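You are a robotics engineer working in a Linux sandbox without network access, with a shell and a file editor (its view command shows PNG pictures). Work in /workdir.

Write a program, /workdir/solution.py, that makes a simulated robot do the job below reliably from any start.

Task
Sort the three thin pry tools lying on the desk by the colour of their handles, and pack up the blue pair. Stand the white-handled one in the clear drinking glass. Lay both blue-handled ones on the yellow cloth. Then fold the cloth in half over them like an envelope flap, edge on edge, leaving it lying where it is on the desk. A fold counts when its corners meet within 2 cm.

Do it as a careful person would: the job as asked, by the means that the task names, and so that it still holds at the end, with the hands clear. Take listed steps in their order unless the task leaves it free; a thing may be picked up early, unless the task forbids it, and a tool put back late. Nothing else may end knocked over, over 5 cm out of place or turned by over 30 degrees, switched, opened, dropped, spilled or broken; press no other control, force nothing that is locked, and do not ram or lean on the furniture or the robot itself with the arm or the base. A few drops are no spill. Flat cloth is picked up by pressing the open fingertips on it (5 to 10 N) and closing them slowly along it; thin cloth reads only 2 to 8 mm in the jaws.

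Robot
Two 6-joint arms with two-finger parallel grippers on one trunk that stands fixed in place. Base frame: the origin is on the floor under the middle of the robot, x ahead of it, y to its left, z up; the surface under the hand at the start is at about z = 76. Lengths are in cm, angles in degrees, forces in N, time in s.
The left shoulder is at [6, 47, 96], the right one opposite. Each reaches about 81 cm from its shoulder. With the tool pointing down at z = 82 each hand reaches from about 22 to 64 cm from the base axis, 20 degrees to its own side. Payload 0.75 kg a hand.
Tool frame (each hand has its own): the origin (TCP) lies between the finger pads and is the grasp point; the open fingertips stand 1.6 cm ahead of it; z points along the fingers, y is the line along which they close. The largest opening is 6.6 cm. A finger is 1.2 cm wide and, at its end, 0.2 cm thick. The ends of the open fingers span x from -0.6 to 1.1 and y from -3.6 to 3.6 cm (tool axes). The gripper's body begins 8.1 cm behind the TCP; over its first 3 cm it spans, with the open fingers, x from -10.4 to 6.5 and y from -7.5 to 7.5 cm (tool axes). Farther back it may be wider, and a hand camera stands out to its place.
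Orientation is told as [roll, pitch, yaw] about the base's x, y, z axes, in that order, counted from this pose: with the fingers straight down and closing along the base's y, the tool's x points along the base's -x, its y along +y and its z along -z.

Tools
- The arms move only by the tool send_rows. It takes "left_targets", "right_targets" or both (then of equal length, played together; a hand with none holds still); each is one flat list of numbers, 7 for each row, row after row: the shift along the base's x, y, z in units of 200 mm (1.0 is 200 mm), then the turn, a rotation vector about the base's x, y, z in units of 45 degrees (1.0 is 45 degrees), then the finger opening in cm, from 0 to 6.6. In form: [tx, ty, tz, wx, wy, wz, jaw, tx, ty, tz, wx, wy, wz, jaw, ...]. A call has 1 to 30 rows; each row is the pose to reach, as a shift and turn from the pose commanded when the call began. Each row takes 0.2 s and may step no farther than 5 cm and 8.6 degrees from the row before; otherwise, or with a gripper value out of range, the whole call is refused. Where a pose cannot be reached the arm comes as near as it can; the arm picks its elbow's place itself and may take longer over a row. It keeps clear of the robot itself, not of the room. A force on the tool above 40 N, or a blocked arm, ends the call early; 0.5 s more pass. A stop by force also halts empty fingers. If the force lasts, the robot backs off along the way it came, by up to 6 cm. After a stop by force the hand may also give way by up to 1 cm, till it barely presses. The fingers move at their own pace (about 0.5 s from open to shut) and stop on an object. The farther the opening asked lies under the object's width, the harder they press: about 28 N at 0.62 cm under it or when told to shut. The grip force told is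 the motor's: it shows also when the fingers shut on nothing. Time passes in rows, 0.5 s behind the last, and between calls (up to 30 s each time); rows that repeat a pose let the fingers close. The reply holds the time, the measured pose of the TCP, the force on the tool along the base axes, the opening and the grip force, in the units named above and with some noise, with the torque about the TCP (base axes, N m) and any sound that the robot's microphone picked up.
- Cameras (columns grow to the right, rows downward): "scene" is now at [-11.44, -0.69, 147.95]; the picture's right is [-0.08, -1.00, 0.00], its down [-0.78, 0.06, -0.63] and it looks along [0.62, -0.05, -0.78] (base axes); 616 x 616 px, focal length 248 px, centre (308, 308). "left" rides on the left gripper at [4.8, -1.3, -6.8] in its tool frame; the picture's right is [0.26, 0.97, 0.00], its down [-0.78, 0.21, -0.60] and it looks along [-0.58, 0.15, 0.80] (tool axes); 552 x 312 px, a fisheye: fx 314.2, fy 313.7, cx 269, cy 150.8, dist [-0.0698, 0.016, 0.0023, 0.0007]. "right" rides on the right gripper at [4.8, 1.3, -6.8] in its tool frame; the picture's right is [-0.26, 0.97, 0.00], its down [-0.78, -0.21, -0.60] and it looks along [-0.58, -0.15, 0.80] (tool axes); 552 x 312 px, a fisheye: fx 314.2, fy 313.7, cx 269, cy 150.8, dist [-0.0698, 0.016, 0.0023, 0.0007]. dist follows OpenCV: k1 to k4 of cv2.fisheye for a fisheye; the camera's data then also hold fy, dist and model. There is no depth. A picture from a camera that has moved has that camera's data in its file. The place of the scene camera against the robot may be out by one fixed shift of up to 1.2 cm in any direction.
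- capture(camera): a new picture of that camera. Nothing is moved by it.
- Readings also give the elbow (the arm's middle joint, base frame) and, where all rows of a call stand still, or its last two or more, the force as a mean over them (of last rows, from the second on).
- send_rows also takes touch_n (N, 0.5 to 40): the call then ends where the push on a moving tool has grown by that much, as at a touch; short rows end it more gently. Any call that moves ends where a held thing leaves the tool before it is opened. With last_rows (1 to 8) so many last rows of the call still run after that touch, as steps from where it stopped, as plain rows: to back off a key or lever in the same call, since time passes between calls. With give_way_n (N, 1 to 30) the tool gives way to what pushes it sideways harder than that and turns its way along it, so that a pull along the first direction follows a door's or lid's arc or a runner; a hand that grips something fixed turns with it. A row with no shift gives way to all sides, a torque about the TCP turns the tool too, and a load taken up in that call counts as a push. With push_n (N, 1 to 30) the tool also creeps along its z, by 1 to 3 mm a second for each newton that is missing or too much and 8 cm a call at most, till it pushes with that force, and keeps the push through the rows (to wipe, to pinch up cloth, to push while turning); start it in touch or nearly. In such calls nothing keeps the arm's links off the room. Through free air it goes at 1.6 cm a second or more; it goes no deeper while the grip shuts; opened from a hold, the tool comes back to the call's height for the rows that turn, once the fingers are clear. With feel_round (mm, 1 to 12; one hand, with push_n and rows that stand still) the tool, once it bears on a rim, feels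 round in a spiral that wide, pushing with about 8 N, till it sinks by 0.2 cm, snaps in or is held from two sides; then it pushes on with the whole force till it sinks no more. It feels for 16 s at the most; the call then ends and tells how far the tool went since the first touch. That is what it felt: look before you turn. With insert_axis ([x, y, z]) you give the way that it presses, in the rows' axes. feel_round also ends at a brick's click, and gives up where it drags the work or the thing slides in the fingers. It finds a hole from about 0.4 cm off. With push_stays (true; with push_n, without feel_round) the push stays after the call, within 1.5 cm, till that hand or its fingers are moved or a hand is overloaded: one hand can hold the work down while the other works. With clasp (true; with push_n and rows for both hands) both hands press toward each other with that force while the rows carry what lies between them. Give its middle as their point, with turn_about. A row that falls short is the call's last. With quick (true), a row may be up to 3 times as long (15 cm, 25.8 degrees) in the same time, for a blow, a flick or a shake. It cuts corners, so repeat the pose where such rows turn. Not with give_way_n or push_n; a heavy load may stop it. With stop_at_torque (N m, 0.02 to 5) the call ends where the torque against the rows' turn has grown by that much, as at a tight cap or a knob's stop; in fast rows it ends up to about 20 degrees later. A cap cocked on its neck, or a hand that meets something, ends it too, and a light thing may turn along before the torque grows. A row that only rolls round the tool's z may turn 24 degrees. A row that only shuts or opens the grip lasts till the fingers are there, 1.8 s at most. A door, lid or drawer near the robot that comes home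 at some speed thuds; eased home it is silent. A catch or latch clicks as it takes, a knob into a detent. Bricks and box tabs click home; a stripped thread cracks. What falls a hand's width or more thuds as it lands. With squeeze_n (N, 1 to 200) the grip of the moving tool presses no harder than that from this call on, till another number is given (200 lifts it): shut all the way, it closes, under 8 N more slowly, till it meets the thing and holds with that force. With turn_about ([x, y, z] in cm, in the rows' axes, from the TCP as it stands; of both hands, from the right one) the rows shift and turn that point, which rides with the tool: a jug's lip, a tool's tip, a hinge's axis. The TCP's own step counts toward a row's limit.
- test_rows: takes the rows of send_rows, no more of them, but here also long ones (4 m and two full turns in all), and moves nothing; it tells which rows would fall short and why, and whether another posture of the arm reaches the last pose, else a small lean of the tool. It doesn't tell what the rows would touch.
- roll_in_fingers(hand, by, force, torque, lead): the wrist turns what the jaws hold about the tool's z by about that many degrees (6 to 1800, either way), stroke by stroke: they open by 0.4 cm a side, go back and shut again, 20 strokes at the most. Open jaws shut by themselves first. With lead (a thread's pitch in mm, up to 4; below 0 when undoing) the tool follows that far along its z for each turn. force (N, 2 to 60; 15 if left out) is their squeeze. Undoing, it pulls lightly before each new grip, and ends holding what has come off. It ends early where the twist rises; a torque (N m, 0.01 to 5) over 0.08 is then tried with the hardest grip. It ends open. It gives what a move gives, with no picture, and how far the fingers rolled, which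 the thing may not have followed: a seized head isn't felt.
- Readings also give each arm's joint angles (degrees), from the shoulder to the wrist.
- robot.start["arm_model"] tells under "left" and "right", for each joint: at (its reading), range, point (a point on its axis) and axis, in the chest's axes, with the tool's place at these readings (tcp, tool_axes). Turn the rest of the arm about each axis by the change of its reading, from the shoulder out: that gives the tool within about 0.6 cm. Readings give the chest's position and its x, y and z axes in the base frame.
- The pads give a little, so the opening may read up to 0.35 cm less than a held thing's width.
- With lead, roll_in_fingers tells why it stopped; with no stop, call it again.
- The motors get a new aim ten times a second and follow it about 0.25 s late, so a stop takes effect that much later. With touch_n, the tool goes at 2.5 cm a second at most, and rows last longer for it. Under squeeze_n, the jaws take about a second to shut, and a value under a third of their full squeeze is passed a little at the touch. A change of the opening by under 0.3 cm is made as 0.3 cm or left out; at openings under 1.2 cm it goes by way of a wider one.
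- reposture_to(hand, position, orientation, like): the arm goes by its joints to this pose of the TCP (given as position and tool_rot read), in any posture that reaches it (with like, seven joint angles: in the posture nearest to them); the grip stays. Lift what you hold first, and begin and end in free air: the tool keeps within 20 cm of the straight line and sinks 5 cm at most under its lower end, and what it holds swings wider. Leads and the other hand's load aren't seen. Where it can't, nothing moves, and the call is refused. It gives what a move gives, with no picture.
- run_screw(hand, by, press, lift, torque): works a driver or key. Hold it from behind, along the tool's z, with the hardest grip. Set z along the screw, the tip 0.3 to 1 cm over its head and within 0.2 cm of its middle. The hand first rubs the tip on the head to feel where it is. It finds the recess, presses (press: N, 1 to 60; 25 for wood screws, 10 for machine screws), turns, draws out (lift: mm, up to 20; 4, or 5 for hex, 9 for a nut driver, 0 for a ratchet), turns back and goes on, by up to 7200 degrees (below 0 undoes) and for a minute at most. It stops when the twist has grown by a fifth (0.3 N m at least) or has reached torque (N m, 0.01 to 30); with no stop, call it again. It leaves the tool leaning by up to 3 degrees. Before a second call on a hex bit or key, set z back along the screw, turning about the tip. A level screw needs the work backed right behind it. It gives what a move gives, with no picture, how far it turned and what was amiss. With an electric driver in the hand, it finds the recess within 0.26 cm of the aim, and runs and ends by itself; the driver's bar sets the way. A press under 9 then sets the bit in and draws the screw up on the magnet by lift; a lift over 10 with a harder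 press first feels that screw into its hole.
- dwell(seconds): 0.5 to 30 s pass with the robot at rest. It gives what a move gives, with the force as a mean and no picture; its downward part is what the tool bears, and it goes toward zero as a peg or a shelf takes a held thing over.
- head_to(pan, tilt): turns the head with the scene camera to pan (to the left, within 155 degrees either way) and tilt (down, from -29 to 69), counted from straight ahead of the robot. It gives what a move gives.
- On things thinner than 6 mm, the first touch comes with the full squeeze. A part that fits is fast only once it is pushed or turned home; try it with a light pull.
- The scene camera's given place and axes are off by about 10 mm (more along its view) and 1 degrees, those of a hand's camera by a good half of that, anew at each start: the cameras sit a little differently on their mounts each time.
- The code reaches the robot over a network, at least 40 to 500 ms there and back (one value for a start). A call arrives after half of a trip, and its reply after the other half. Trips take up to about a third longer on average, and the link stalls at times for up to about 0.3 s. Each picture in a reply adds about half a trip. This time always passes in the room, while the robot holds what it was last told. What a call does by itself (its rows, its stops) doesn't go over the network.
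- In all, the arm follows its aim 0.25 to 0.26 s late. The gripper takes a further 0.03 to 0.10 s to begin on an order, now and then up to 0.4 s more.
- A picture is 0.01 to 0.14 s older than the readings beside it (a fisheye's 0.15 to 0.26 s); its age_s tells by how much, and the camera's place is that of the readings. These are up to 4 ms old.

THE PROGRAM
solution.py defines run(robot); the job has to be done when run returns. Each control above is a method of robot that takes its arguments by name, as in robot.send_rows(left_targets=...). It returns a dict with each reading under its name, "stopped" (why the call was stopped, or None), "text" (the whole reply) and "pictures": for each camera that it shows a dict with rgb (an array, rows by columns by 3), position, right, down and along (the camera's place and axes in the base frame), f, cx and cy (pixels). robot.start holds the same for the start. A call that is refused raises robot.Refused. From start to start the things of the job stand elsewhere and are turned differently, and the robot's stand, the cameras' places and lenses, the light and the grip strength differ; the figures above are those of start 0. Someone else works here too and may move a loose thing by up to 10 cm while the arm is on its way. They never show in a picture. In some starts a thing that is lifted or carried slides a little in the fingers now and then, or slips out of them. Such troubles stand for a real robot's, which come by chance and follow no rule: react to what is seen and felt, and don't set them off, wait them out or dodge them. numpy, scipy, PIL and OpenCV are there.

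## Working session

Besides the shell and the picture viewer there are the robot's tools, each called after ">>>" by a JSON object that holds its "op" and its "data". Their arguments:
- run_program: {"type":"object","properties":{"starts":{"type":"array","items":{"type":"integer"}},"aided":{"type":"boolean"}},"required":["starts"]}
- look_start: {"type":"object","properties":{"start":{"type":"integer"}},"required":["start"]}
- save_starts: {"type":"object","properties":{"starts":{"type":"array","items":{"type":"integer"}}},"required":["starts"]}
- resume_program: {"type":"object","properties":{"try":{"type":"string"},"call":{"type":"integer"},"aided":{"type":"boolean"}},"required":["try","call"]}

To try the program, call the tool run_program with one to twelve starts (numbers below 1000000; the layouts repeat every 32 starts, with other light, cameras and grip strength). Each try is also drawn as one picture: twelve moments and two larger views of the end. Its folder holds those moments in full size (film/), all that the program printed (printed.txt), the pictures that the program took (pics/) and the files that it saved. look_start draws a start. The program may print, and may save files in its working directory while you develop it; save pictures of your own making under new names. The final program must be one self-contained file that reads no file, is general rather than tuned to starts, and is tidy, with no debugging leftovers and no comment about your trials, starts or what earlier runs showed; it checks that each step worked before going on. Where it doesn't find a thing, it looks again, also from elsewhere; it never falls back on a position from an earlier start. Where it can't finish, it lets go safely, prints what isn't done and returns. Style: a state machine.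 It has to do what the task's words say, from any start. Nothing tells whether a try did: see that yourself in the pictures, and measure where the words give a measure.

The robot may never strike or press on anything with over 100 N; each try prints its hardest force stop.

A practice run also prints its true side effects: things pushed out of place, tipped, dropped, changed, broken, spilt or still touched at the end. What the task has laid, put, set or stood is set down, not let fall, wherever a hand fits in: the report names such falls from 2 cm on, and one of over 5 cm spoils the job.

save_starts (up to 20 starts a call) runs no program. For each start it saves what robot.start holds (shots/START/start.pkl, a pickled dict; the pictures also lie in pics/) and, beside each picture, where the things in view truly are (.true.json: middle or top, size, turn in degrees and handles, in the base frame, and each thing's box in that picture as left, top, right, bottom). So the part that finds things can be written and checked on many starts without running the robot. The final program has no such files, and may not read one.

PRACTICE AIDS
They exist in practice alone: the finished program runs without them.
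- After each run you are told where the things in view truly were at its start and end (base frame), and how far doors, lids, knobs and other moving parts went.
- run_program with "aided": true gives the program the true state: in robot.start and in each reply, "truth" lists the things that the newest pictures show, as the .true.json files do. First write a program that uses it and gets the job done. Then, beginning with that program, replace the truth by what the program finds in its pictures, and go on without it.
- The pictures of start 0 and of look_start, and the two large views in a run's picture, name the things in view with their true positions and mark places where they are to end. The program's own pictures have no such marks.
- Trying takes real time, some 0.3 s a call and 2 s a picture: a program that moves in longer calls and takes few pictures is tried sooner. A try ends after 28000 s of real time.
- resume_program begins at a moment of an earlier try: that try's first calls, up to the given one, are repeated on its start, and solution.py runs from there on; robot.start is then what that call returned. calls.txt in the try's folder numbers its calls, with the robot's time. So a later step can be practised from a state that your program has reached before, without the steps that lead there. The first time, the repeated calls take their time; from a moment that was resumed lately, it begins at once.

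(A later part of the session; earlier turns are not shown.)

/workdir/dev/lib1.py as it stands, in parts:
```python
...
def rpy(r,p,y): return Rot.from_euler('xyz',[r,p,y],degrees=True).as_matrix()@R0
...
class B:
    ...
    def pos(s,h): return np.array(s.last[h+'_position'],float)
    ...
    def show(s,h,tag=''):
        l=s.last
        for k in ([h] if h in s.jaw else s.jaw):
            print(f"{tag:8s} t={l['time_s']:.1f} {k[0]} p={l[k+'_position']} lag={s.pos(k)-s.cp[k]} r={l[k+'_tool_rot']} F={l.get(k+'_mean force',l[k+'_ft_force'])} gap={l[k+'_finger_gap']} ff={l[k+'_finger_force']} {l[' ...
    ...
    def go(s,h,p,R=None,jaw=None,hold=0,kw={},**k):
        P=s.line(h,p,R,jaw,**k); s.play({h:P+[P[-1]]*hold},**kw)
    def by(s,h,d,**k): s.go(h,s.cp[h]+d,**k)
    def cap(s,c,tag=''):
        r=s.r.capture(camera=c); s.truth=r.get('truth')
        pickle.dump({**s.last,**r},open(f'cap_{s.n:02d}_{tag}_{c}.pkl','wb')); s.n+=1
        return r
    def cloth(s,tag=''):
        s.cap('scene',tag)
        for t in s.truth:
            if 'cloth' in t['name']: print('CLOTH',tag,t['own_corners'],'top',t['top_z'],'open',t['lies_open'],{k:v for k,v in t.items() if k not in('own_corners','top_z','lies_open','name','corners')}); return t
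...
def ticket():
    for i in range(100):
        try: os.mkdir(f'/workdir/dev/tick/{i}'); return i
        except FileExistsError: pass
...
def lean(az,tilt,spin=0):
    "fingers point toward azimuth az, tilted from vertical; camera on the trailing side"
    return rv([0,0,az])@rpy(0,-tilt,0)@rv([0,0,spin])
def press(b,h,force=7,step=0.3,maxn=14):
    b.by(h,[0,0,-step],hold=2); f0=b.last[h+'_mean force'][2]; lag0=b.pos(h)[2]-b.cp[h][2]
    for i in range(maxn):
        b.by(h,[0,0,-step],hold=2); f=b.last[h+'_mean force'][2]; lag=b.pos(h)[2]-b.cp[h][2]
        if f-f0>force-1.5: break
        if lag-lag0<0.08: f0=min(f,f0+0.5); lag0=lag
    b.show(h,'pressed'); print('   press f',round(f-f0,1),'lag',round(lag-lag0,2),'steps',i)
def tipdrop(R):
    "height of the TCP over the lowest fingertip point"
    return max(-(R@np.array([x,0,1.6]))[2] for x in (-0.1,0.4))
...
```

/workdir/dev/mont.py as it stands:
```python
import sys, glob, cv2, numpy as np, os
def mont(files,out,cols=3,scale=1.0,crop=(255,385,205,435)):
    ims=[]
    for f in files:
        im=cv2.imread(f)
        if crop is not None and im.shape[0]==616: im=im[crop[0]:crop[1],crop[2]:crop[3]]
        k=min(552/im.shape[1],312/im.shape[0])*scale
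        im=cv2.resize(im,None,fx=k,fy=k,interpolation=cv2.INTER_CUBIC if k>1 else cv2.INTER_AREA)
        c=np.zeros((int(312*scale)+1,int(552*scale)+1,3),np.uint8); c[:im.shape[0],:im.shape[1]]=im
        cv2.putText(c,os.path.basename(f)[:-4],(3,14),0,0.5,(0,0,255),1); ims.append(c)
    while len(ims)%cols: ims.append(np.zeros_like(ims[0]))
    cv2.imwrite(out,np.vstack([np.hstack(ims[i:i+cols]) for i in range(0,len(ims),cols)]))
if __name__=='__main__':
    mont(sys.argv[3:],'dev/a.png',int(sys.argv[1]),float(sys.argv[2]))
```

>>> {"op": "run_program", "data": {"starts": [0,32,64], "aided": true}}

```text
start 0: the program ran to its end; ended at 40 s after 30 calls; force stops 0; side effects: none; picture: runs/007_start0/film.png
truly, at the start (base frame, cm): pry tool middle [30.3, 24.0, 76.4], turned -90.0 degrees; beaker top [47.5, 18.4, 77.2], turned -120.0 degrees; pry tool middle [30.3, 19.0, 76.4], turned -90.0 degrees; microfibre cloth middle [40.3, -7.3, 76.3], its own corners [[23.8, 9.7, 76.3], [23.5, -22.7, 76.4], [55.8, -23.5, 76.5], [56.0, 8.7, 76.7]], 100% lying open; pry tool middle [30.3, 14.0, 76.4], turned -90.0 degrees; right desk area top [40.2, -7.2, 76.0], turned -90.0 degrees; rinsing glass middle [47.5, 18.4, 80.6], turned -120.0 degrees; task lamp switch middle [54.6, -26.2, 78.8], slid to 0.0 (shut 0.0, open 0.7); joystick middle [66.9, 14.8, 89.3], turned to -0.0 degrees (shut 0.0, open -12.0); coin button middle [67.9, 27.0, 87.5], slid to -0.0 (shut 0.0, open 0.3); start button middle [64.6, 7.4, 81.1], slid to -0.0 (shut 0.0, open 0.3); select button middle [67.5, 2.4, 81.1], slid to -0.0 (shut 0.0, open 0.3); b button middle [72.7, 3.9, 85.8], slid to -0.0 (shut 0.0, open 0.3); arcade control panel middle [72.1, 8.9, 85.3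], turned to -0.0 degrees (shut 0.0, open 75.0); screen link lead middle [78.6, 31.4, 98.8]; a button middle [74.9, 0.8, 86.0], slid to -0.0 (shut 0.0, open 0.3)
truly, at the end (base frame, cm): pry tool middle [30.3, 24.0, 76.4], turned -90.0 degrees; beaker top [47.5, 18.4, 77.2], turned -120.0 degrees; pry tool middle [30.3, 19.0, 76.4], turned -90.0 degrees; microfibre cloth middle [40.7, -6.7, 76.3], its own corners [[24.7, 10.3, 76.3], [23.9, -22.1, 76.4], [56.2, -22.7, 76.5], [56.0, 9.3, 76.7]], 100% lying open; pry tool middle [30.3, 14.0, 76.4], turned -90.0 degrees; right desk area top [40.2, -7.2, 76.0], turned -90.0 degrees; task lamp switch middle [54.6, -26.2, 78.8], slid to 0.0 (shut 0.0, open 0.7); monitor power button middle [73.3, -39.6, 100.6], slid to -0.0 (shut 0.0, open 0.2); usb extension cable middle [73.3, -17.7, 76.9], turned 149.0 degrees; r button middle [76.2, -2.8, 85.6], slid to -0.0 (shut 0.0, open 0.3); a button middle [74.9, 0.8, 86.0], slid to -0.0 (shut 0.0, open 0.3); b button middle [72.7, 3.9, 85.8], slid to -0.0 (shut 0.0, open 0.3); y button middle [75.7, 5.8, 87.4], slid to -0.0 (shut 0.0, open 0.3); gold-tipped video plug middle [84.1, -24.6, 76.5], turned 173.0 degrees; arcade control panel middle [72.1, 8.9, 85.3], turned to -0.0 degrees (shut 0.0, open 75.0); rinsing glass middle [47.5, 18.4, 80.6], turned -120.0 degrees
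truly, parts that move: task lamp switch slides from 0 (shut) to 7 (open) mm: 0 at the start, 0 to 0 on the way, 0 at the end; joystick turns from 0 (shut) to -12 (open) degrees: -0 at the start, -0 to -0 on the way, -0 at the end; coin button slides from 0 (shut) to 3 (open) mm: -0 at the start, -0 to -0 on the way, -0 at the end; start button slides from 0 (shut) to 3 (open) mm: -0 at the start, -0 to -0 on the way, -0 at the end; select button slides from 0 (shut) to 3 (open) mm: -0 at the start, -0 to -0 on the way, -0 at the end; b button slides from 0 (shut) to 3 (open) mm: -0 at the start, -0 to -0 on the way, -0 at the end; arcade control panel turns from 0 (shut) to 75 (open) degrees: -0 at the start, -0 to -0 on the way, -0 at the end; a button slides from 0 (shut) to 3 (open) mm: -0 at the start, -0 to -0 on the way, -0 at the end
2 {'d': 2.2, 'jaw': 2.0, 'H': 8, 't1': 45, 'az1': 45, 't2': 30, 'az2': 0}
CLOTH  [[23.8, 9.7, 76.3], [23.5, -22.7, 76.4], [55.8, -23.5, 76.5], [56.0, 8.7, 76.7]] top 76.8 open 1.0 {'centre': [40.3, -7.3, 76.3]}
pressed  t=13.9 r p=[53.68, 6.53, 77.86] lag=[-0.25  0.09  1.23] r=[1.1, -42.5, 45.1] F=[-20.01, -22.35, 12.9] gap=2.0 ff=0.2 
   press f 5.6 lag 1.08 steps 3
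shut     t=18.6 r p=[53.91, 6.48, 77.88] lag=[-0.02  0.04  1.25] r=[1.3, -42.9, 45.1] F=[-12.32, -13.52, 9.98] gap=0.0 ff=22.1 
CLOTH  [[24.7, 10.3, 76.3], [23.9, -22.1, 76.4], [56.2, -22.7, 76.5], [56.4, 9.2, 77.0]] top 77.0 open 1.0 {'centre': [40.8, -6.7, 76.3]}
carry    t=22.3 r p=[45.48, 6.32, 83.08] lag=[-0.13 -0.59 -2.27] r=[0.8, -40.6, 44.9] F=[14.1, 22.2, -5.2] gap=0.0 ff=21.8 
CLOTH carry [[24.7, 10.3, 76.3], [23.9, -22.1, 76.4], [56.2, -22.7, 76.5], [56.0, 9.3, 76.7]] top 77.1 open 1.0 {'centre': [40.7, -6.7, 76.3]}
carry    t=25.8 r p=[33.75, 7.07, 84.15] lag=[-0.   -0.45 -1.67] r=[-0.1, -42.3, 45.5] F=[7.9, 17.7, -6.8] gap=0.0 ff=22.2 
CLOTH carry [[24.7, 10.3, 76.3], [23.9, -22.1, 76.4], [56.2, -22.7, 76.5], [56.0, 9.3, 76.7]] top 77.1 open 1.0 {'centre': [40.7, -6.7, 76.3]}
carry    t=29.1 r p=[26.41, 7.87, 81.77] lag=[ 0.95 -0.07  2.76] r=[1.3, -45.5, 44.6] F=[1.8, 3.6, 4.2] gap=0.0 ff=22.0 
CLOTH carry [[24.7, 10.3, 76.3], [23.9, -22.1, 76.4], [56.2, -22.7, 76.5], [56.0, 9.3, 76.7]] top 77.1 open 1.0 {'centre': [40.7, -6.7, 76.3]}
there    t=30.0 r p=[26.41, 7.79, 81.55] lag=[ 1.91 -0.23  5.29] r=[1.1, -45.4, 44.7] F=[1.6, 0.7, 5.2] gap=0.0 ff=22.0 
CLOTH first [[24.7, 10.3, 76.3], [23.9, -22.1, 76.4], [56.2, -22.7, 76.5], [56.0, 9.3, 76.7]] top 77.1 open 1.0 {'centre': [40.7, -6.7, 76.3]}
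ERR left [31.3 -1. ] right [32.3 -0.6] 31.3 32.3

start 32: the program ran to its end; ended at 50 s after 31 calls; force stops 0; side effects: none; picture: runs/007_start32/film.png
truly, at the start (base frame, cm): pry tool middle [30.3, 24.0, 76.4], turned -90.0 degrees; beaker top [47.5, 18.4, 77.2], turned -120.0 degrees; pry tool middle [30.3, 19.0, 76.4], turned -90.0 degrees; microfibre cloth middle [40.3, -7.3, 76.3], its own corners [[23.8, 9.7, 76.3], [23.5, -22.7, 76.4], [55.8, -23.5, 76.5], [56.0, 8.8, 76.7]], 100% lying open; pry tool middle [30.3, 14.0, 76.4], turned -90.0 degrees; right desk area top [40.2, -7.2, 76.0], turned -90.0 degrees; coin button middle [67.9, 27.0, 87.5], slid to -0.0 (shut 0.0, open 0.3); rinsing glass middle [47.5, 18.4, 80.6], turned -120.0 degrees; nippers handle middle [60.3, 46.7, 76.7], turned to -0.0 degrees (shut 0.0, open 14.0); blue nippers middle [63.2, 45.8, 76.7], turned -129.0 degrees; circuit board middle [65.9, 39.8, 76.9], turned -38.0 degrees; joystick middle [66.9, 14.8, 89.3], turned to -0.0 degrees (shut 0.0, open -12.0); screen link lead middle [78.6, 31.4, 98.8]; video plug middle [69.1, 42.5, 76.8], turned -38.0 degrees; board power plug middle [70.2, 41.0, 76.7], turned -38.0 degrees; barrel plug middle [71.9, 36.7, 76.7], turned -139.0 degrees
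truly, at the end (base frame, cm): pry tool middle [30.3, 24.0, 76.4], turned -90.0 degrees; beaker top [47.5, 18.4, 77.2], turned -120.0 degrees; pry tool middle [30.3, 19.0, 76.4], turned -90.0 degrees; microfibre cloth middle [40.8, -6.7, 76.3], its own corners [[24.6, 10.2, 76.3], [24.1, -22.1, 76.4], [56.4, -22.5, 76.5], [56.2, 9.4, 76.8]], 100% lying open; pry tool middle [30.3, 14.0, 76.4], turned -90.0 degrees; right desk area top [40.2, -7.2, 76.0], turned -90.0 degrees; task lamp switch middle [54.6, -26.2, 78.8], slid to 0.0 (shut 0.0, open 0.7); monitor power button middle [73.3, -39.6, 100.6], slid to -0.0 (shut 0.0, open 0.2); usb extension cable middle [73.3, -17.7, 76.9], turned 149.0 degrees; r button middle [76.2, -2.8, 85.6], slid to -0.0 (shut 0.0, open 0.3); a button middle [74.9, 0.8, 86.0], slid to -0.0 (shut 0.0, open 0.3); b button middle [72.7, 3.9, 85.8], slid to -0.0 (shut 0.0, open 0.3); l button middle [79.1, -0.9, 87.2], slid to -0.0 (shut 0.0, open 0.3); x button middle [77.9, 2.7, 87.5], slid to -0.0 (shut 0.0, open 0.3); y button middle [75.7, 5.8, 87.4], slid to -0.0 (shut 0.0, open 0.3); arcade control panel middle [72.1, 8.9, 85.3], turned to -0.0 degrees (shut 0.0, open 75.0)
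truly, parts that move: coin button slides from 0 (shut) to 3 (open) mm: -0 at the start, -0 to -0 on the way, -0 at the end; nippers handle turns from 0 (shut) to 14 (open) degrees: -0 at the start, -0 to -0 on the way, -0 at the end; joystick turns from 0 (shut) to -12 (open) degrees: -0 at the start, -0 to -0 on the way, -0 at the end; start button slides from 0 (shut) to 3 (open) mm: -0 at the start, -0 to -0 on the way, -0 at the end; select button slides from 0 (shut) to 3 (open) mm: -0 at the start, -0 to -0 on the way, -0 at the end; arcade control panel turns from 0 (shut) to 75 (open) degrees: -0 at the start, -0 to -0 on the way, -0 at the end; b button slides from 0 (shut) to 3 (open) mm: -0 at the start, -0 to -0 on the way, -0 at the end; a button slides from 0 (shut) to 3 (open) mm: -0 at the start, -0 to -0 on the way, -0 at the end
1 {'d': 3, 'jaw': 2.5, 'H': 12, 't1': 45, 'az1': 45, 't2': 30, 'az2': 0}
CLOTH  [[23.8, 9.7, 76.3], [23.5, -22.7, 76.4], [55.8, -23.5, 76.5], [56.0, 8.8, 76.7]] top 76.8 open 1.0 {'centre': [40.3, -7.3, 76.3]}
pressed  t=18.1 r p=[53.28, 6.18, 77.84] lag=[-0.23 -0.01  1.47] r=[1.4, -42.6, 45.0] F=[-19.26, -21.76, 15.23] gap=2.53 ff=0.0 
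   press f 7.4 lag 1.42 steps 4
shut     t=22.3 r p=[53.44, 6.23, 77.86] lag=[-0.07  0.04  1.49] r=[1.4, -43.1, 44.8] F=[-11.92, -13.42, 11.33] gap=0.0 ff=21.7 
CLOTH  [[24.6, 10.2, 76.3], [24.1, -22.1, 76.4], [56.4, -22.5, 76.5], [56.2, 9.5, 76.8]] top 76.8 open 1.0 {'centre': [40.8, -6.7, 76.3]}
carry    t=26.8 r p=[45.78, 5.92, 86.17] lag=[-0.16 -0.6  -2.45] r=[0.7, -40.4, 45.3] F=[15.4, 21.8, -4.4] gap=0.0 ff=21.4 
CLOTH carry [[24.6, 10.2, 76.3], [24.1, -22.1, 76.4], [56.4, -22.5, 76.5], [56.2, 9.4, 76.8]] top 76.8 open 1.0 {'centre': [40.8, -6.7, 76.3]}
carry    t=30.9 r p=[34.07, 6.45, 87.85] lag=[-0.14 -0.51 -1.65] r=[-0.2, -42.2, 45.3] F=[7.6, 19.2, -5.4] gap=0.0 ff=21.6 
CLOTH carry [[24.6, 10.2, 76.3], [24.1, -22.1, 76.4], [56.4, -22.5, 76.5], [56.2, 9.4, 76.8]] top 76.8 open 1.0 {'centre': [40.8, -6.7, 76.3]}
carry    t=34.8 r p=[26.6, 7.02, 81.76] lag=[ 0.68 -0.26  2.75] r=[1.3, -45.4, 44.4] F=[1.0, 3.8, 3.8] gap=0.0 ff=21.7 
CLOTH carry [[24.6, 10.2, 76.3], [24.1, -22.1, 76.4], [56.4, -22.5, 76.5], [56.2, 9.4, 76.8]] top 76.8 open 1.0 {'centre': [40.8, -6.7, 76.3]}
there    t=36.3 r p=[26.55, 6.96, 81.56] lag=[ 1.31 -0.58  5.29] r=[1.1, -45.3, 44.6] F=[1.3, 1.4, 4.8] gap=0.0 ff=21.4 
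CLOTH first [[24.6, 10.2, 76.3], [24.1, -22.1, 76.4], [56.4, -22.5, 76.5], [56.2, 9.4, 76.8]] top 76.8 open 1.0 {'centre': [40.8, -6.7, 76.3]}
ERR left [31.6 -0.8] right [32.3 -0.4] 31.6 32.3

start 64: the program ran to its end; ended at 38 s after 31 calls; force stops 0; side effects: none; picture: runs/007_start64/film.png
truly, at the start (base frame, cm): pry tool middle [30.3, 24.0, 76.4], turned -90.0 degrees; beaker top [47.5, 18.4, 77.2], turned -120.0 degrees; pry tool middle [30.3, 19.0, 76.4], turned -90.0 degrees; microfibre cloth middle [40.3, -7.3, 76.3], its own corners [[23.8, 9.7, 76.3], [23.5, -22.7, 76.4], [55.8, -23.5, 76.5], [56.0, 8.7, 76.7]], 100% lying open; pry tool middle [30.3, 14.0, 76.4], turned -90.0 degrees; right desk area top [40.2, -7.2, 76.0], turned -90.0 degrees; rinsing glass middle [47.5, 18.4, 80.6], turned -120.0 degrees; coin button middle [67.9, 27.0, 87.5], slid to -0.0 (shut 0.0, open 0.3); joystick middle [66.9, 14.8, 89.3], turned to -0.0 degrees (shut 0.0, open -12.0); start button middle [64.6, 7.4, 81.1], slid to -0.0 (shut 0.0, open 0.3); select button middle [67.5, 2.4, 81.1], slid to -0.0 (shut 0.0, open 0.3); nippers handle middle [60.3, 46.7, 76.7], turned to -0.0 degrees (shut 0.0, open 14.0); blue nippers middle [63.2, 45.8, 76.7], turned -129.0 degrees; circuit board middle [65.9, 39.8, 76.9], turned -38.0 degrees; b button middle [72.7, 3.9, 85.8], slid to -0.0 (shut 0.0, open 0.3); screen link lead middle [78.6, 31.4, 98.8]
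truly, at the end (base frame, cm): pry tool middle [30.3, 24.0, 76.4], turned -90.0 degrees; pry tool middle [30.3, 19.0, 76.4], turned -90.0 degrees; microfibre cloth middle [40.6, -6.8, 76.3], its own corners [[24.6, 10.1, 76.3], [24.0, -22.2, 76.4], [56.3, -22.5, 76.5], [54.9, 9.4, 76.8]], 100% lying open; pry tool middle [30.3, 14.0, 76.4], turned -90.0 degrees; right desk area top [40.2, -7.2, 76.0], turned -90.0 degrees; task lamp switch middle [54.6, -26.2, 78.8], slid to 0.0 (shut 0.0, open 0.7); monitor power button middle [73.3, -39.6, 100.6], slid to -0.0 (shut 0.0, open 0.2); usb extension cable middle [73.3, -17.7, 76.9], turned 149.0 degrees; b button middle [72.7, 3.9, 85.8], slid to -0.0 (shut 0.0, open 0.3); x button middle [77.9, 2.7, 87.5], slid to -0.0 (shut 0.0, open 0.3); y button middle [75.7, 5.8, 87.4], slid to -0.0 (shut 0.0, open 0.3); gold-tipped video plug middle [84.1, -24.6, 76.5], turned 173.0 degrees; arcade control panel middle [72.1, 8.9, 85.3], turned to -0.0 degrees (shut 0.0, open 75.0); rinsing glass middle [47.5, 18.4, 80.6], turned -120.0 degrees; joystick middle [66.9, 14.8, 89.3], turned to -0.0 degrees (shut 0.0, open -12.0); small video plug middle [86.4, -28.4, 76.3], turned 171.0 degrees
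truly, parts that move: coin button slides from 0 (shut) to 3 (open) mm: -0 at the start, -0 to -0 on the way, -0 at the end; joystick turns from 0 (shut) to -12 (open) degrees: -0 at the start, -0 to -0 on the way, -0 at the end; start button slides from 0 (shut) to 3 (open) mm: -0 at the start, -0 to -0 on the way, -0 at the end; select button slides from 0 (shut) to 3 (open) mm: -0 at the start, -0 to -0 on the way, -0 at the end; nippers handle turns from 0 (shut) to 14 (open) degrees: -0 at the start, -0 to -0 on the way, -0 at the end; b button slides from 0 (shut) to 3 (open) mm: -0 at the start, -0 to -0 on the way, -0 at the end; arcade control panel turns from 0 (shut) to 75 (open) degrees: -0 at the start, -0 to -0 on the way, -0 at the end; a button slides from 0 (shut) to 3 (open) mm: -0 at the start, -0 to -0 on the way, -0 at the end
0 {'d': 3, 'jaw': 2.5, 'H': 6, 't1': 45, 'az1': 45, 't2': 30, 'az2': 0}
CLOTH  [[23.8, 9.7, 76.3], [23.5, -22.7, 76.4], [55.8, -23.5, 76.5], [56.0, 8.7, 76.7]] top 76.8 open 1.0 {'centre': [40.3, -7.3, 76.3]}
pressed  t=13.8 r p=[53.26, 5.95, 77.85] lag=[-0.24 -0.04  1.2 ] r=[1.4, -42.4, 45.1] F=[-19.66, -22.01, 12.01] gap=2.5 ff=0.1 
   press f 6.2 lag 1.22 steps 4
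shut     t=17.5 r p=[53.48, 6.05, 77.88] lag=[-0.02  0.06  1.23] r=[1.4, -42.9, 44.9] F=[-8.85, -9.97, 9.04] gap=0.0 ff=20.0 
CLOTH  [[24.6, 10.1, 76.3], [24.0, -22.2, 76.4], [56.3, -22.5, 76.5], [55.9, 9.4, 76.9]] top 76.9 open 1.0 {'centre': [40.7, -6.8, 76.3]}
carry    t=20.8 r p=[45.67, 5.66, 81.23] lag=[-0.3  -0.7  -2.18] r=[0.9, -40.4, 45.2] F=[14.9, 21.0, -6.5] gap=0.0 ff=20.9 
CLOTH carry [[24.6, 10.1, 76.3], [24.0, -22.2, 76.4], [56.3, -22.5, 76.5], [54.9, 9.4, 76.8]] top 77.8 open 1.0 {'centre': [40.6, -6.8, 76.3]}
carry    t=24.2 r p=[34.19, 6.37, 82.59] lag=[-0.03 -0.47 -1.5 ] r=[0.2, -42.5, 45.5] F=[7.8, 16.8, -8.7] gap=0.0 ff=20.8 
CLOTH carry [[24.6, 10.1, 76.3], [24.0, -22.2, 76.4], [56.3, -22.5, 76.5], [54.9, 9.4, 76.8]] top 77.8 open 1.0 {'centre': [40.6, -6.8, 76.3]}
carry    t=27.5 r p=[26.69, 7.09, 81.05] lag=[ 0.77 -0.09  2.04] r=[1.3, -45.2, 44.8] F=[2.0, 3.8, 3.7] gap=0.0 ff=20.3 
CLOTH carry [[24.6, 10.1, 76.3], [24.0, -22.2, 76.4], [56.3, -22.5, 76.5], [54.9, 9.4, 76.8]] top 77.8 open 1.0 {'centre': [40.6, -6.8, 76.3]}
there    t=28.3 r p=[26.66, 7.1, 81.04] lag=[ 1.51 -0.17  4.06] r=[1.3, -45.3, 44.8] F=[2.4, 3.9, 4.2] gap=0.0 ff=20.4 
CLOTH first [[24.6, 10.1, 76.3], [24.0, -22.2, 76.4], [56.3, -22.5, 76.5], [54.9, 9.4, 76.8]] top 77.8 open 1.0 {'centre': [40.6, -6.8, 76.3]}
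ERR left [30.3 -0.7] right [32.3 -0.3] 30.3 32.3
```

```bash
cd /workdir; python3 dev/mont.py 3 1 $(ls runs/007_start*/pics/*right.png | grep -v 000_ | awk 'NR%6==1||NR%6==2||NR%6==3')
```

```text
(no output)
```

View /workdir/dev/a.png

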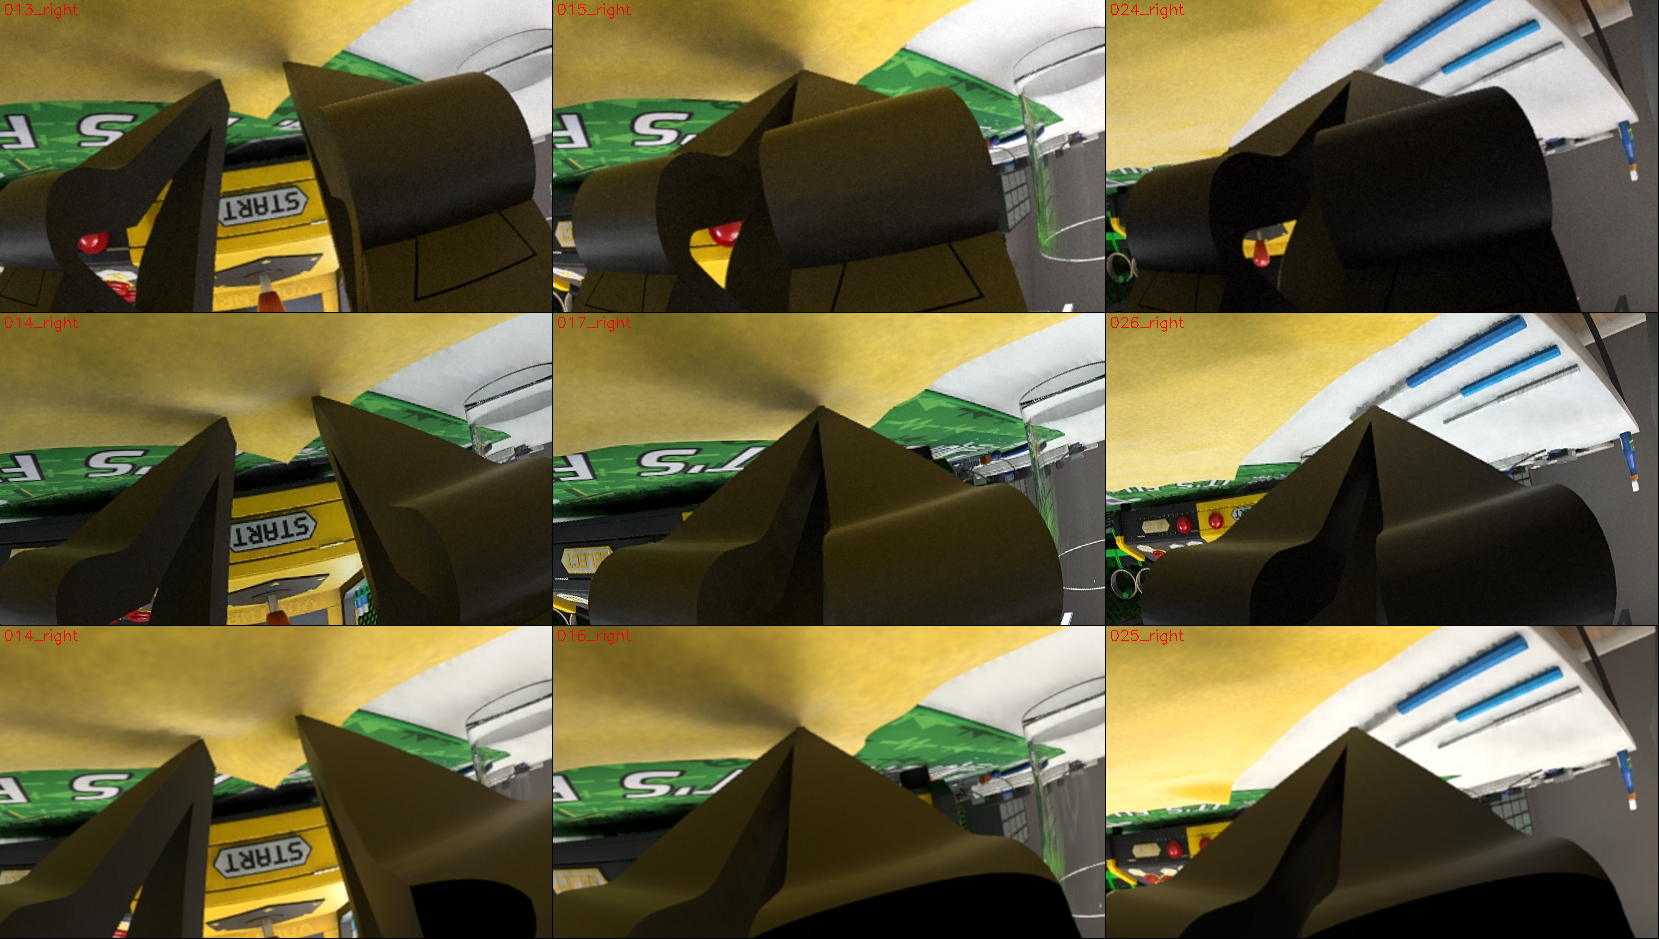

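```bash
cd /workdir && cat > dev/e5.py <<'E'
def run(robot):
    k=ticket(); print(k)
    b=B(robot); h='right'
    b.go('left',[25,40,105],rpy(0,0,0))
    tests=[(0,2.5,7,3),(0,3.5,7,3),(0,3.5,7,4),(25,3.5,7,3.5),(25,2.5,12,3),(38,3.5,7,3.5),(38,3.5,12,3.5),(38,5,12,4.5)]
    out=[]
    for tilt,jaw,force,d in tests:
        c=np.array(b.cloth()['own_corners'])[:,:2]
        az=135 if tilt==0 else 45
        if tilt==0: xy=c[0]+np.array([1,-1])*d/2**.5; R=lean(-45,0)
        elif tilt==25: xy=c[2]+np.array([-1,1])*d/2**.5; R=lean(-45,tilt)
        else: xy=c[3]+np.array([-1,-1])*d/2**.5; R=lean(45,tilt)
        tip=R@np.array([0,0,1.6]); p=np.array([xy[0]-tip[0],xy[1]-tip[1],76.25+tipdrop(R)])
        b.go(h,p+[0,0,7],R,jaw=jaw); b.go(h,p+[0,0,2],speed=1.5)
        e=p-b.pos(h); b.go(h,b.cp[h]+[e[0],e[1],e[2]+0.9],speed=0.5)
        press(b,h,force); b.cap(h,'pressed')
        b.go(h,None,jaw=0,n=int(jaw/0.35),hold=3); b.show(h,'shut'); b.cap(h,'shut')
        b.by(h,[0,0,4.5],speed=1); b.show(h,'lift'); g=b.last[h+'_finger_gap']
        out.append((tilt,jaw,force,d,g))
        b.by(h,[0,0,-2.5],speed=1); b.go(h,None,jaw=4,n=3); b.by(h,[0,0,8])
    print(out)
E
cat dev/lib1.py dev/e5.py > solution.py; rm -rf dev/tick; mkdir -m 777 dev/tick
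```

```text
(no output)
```

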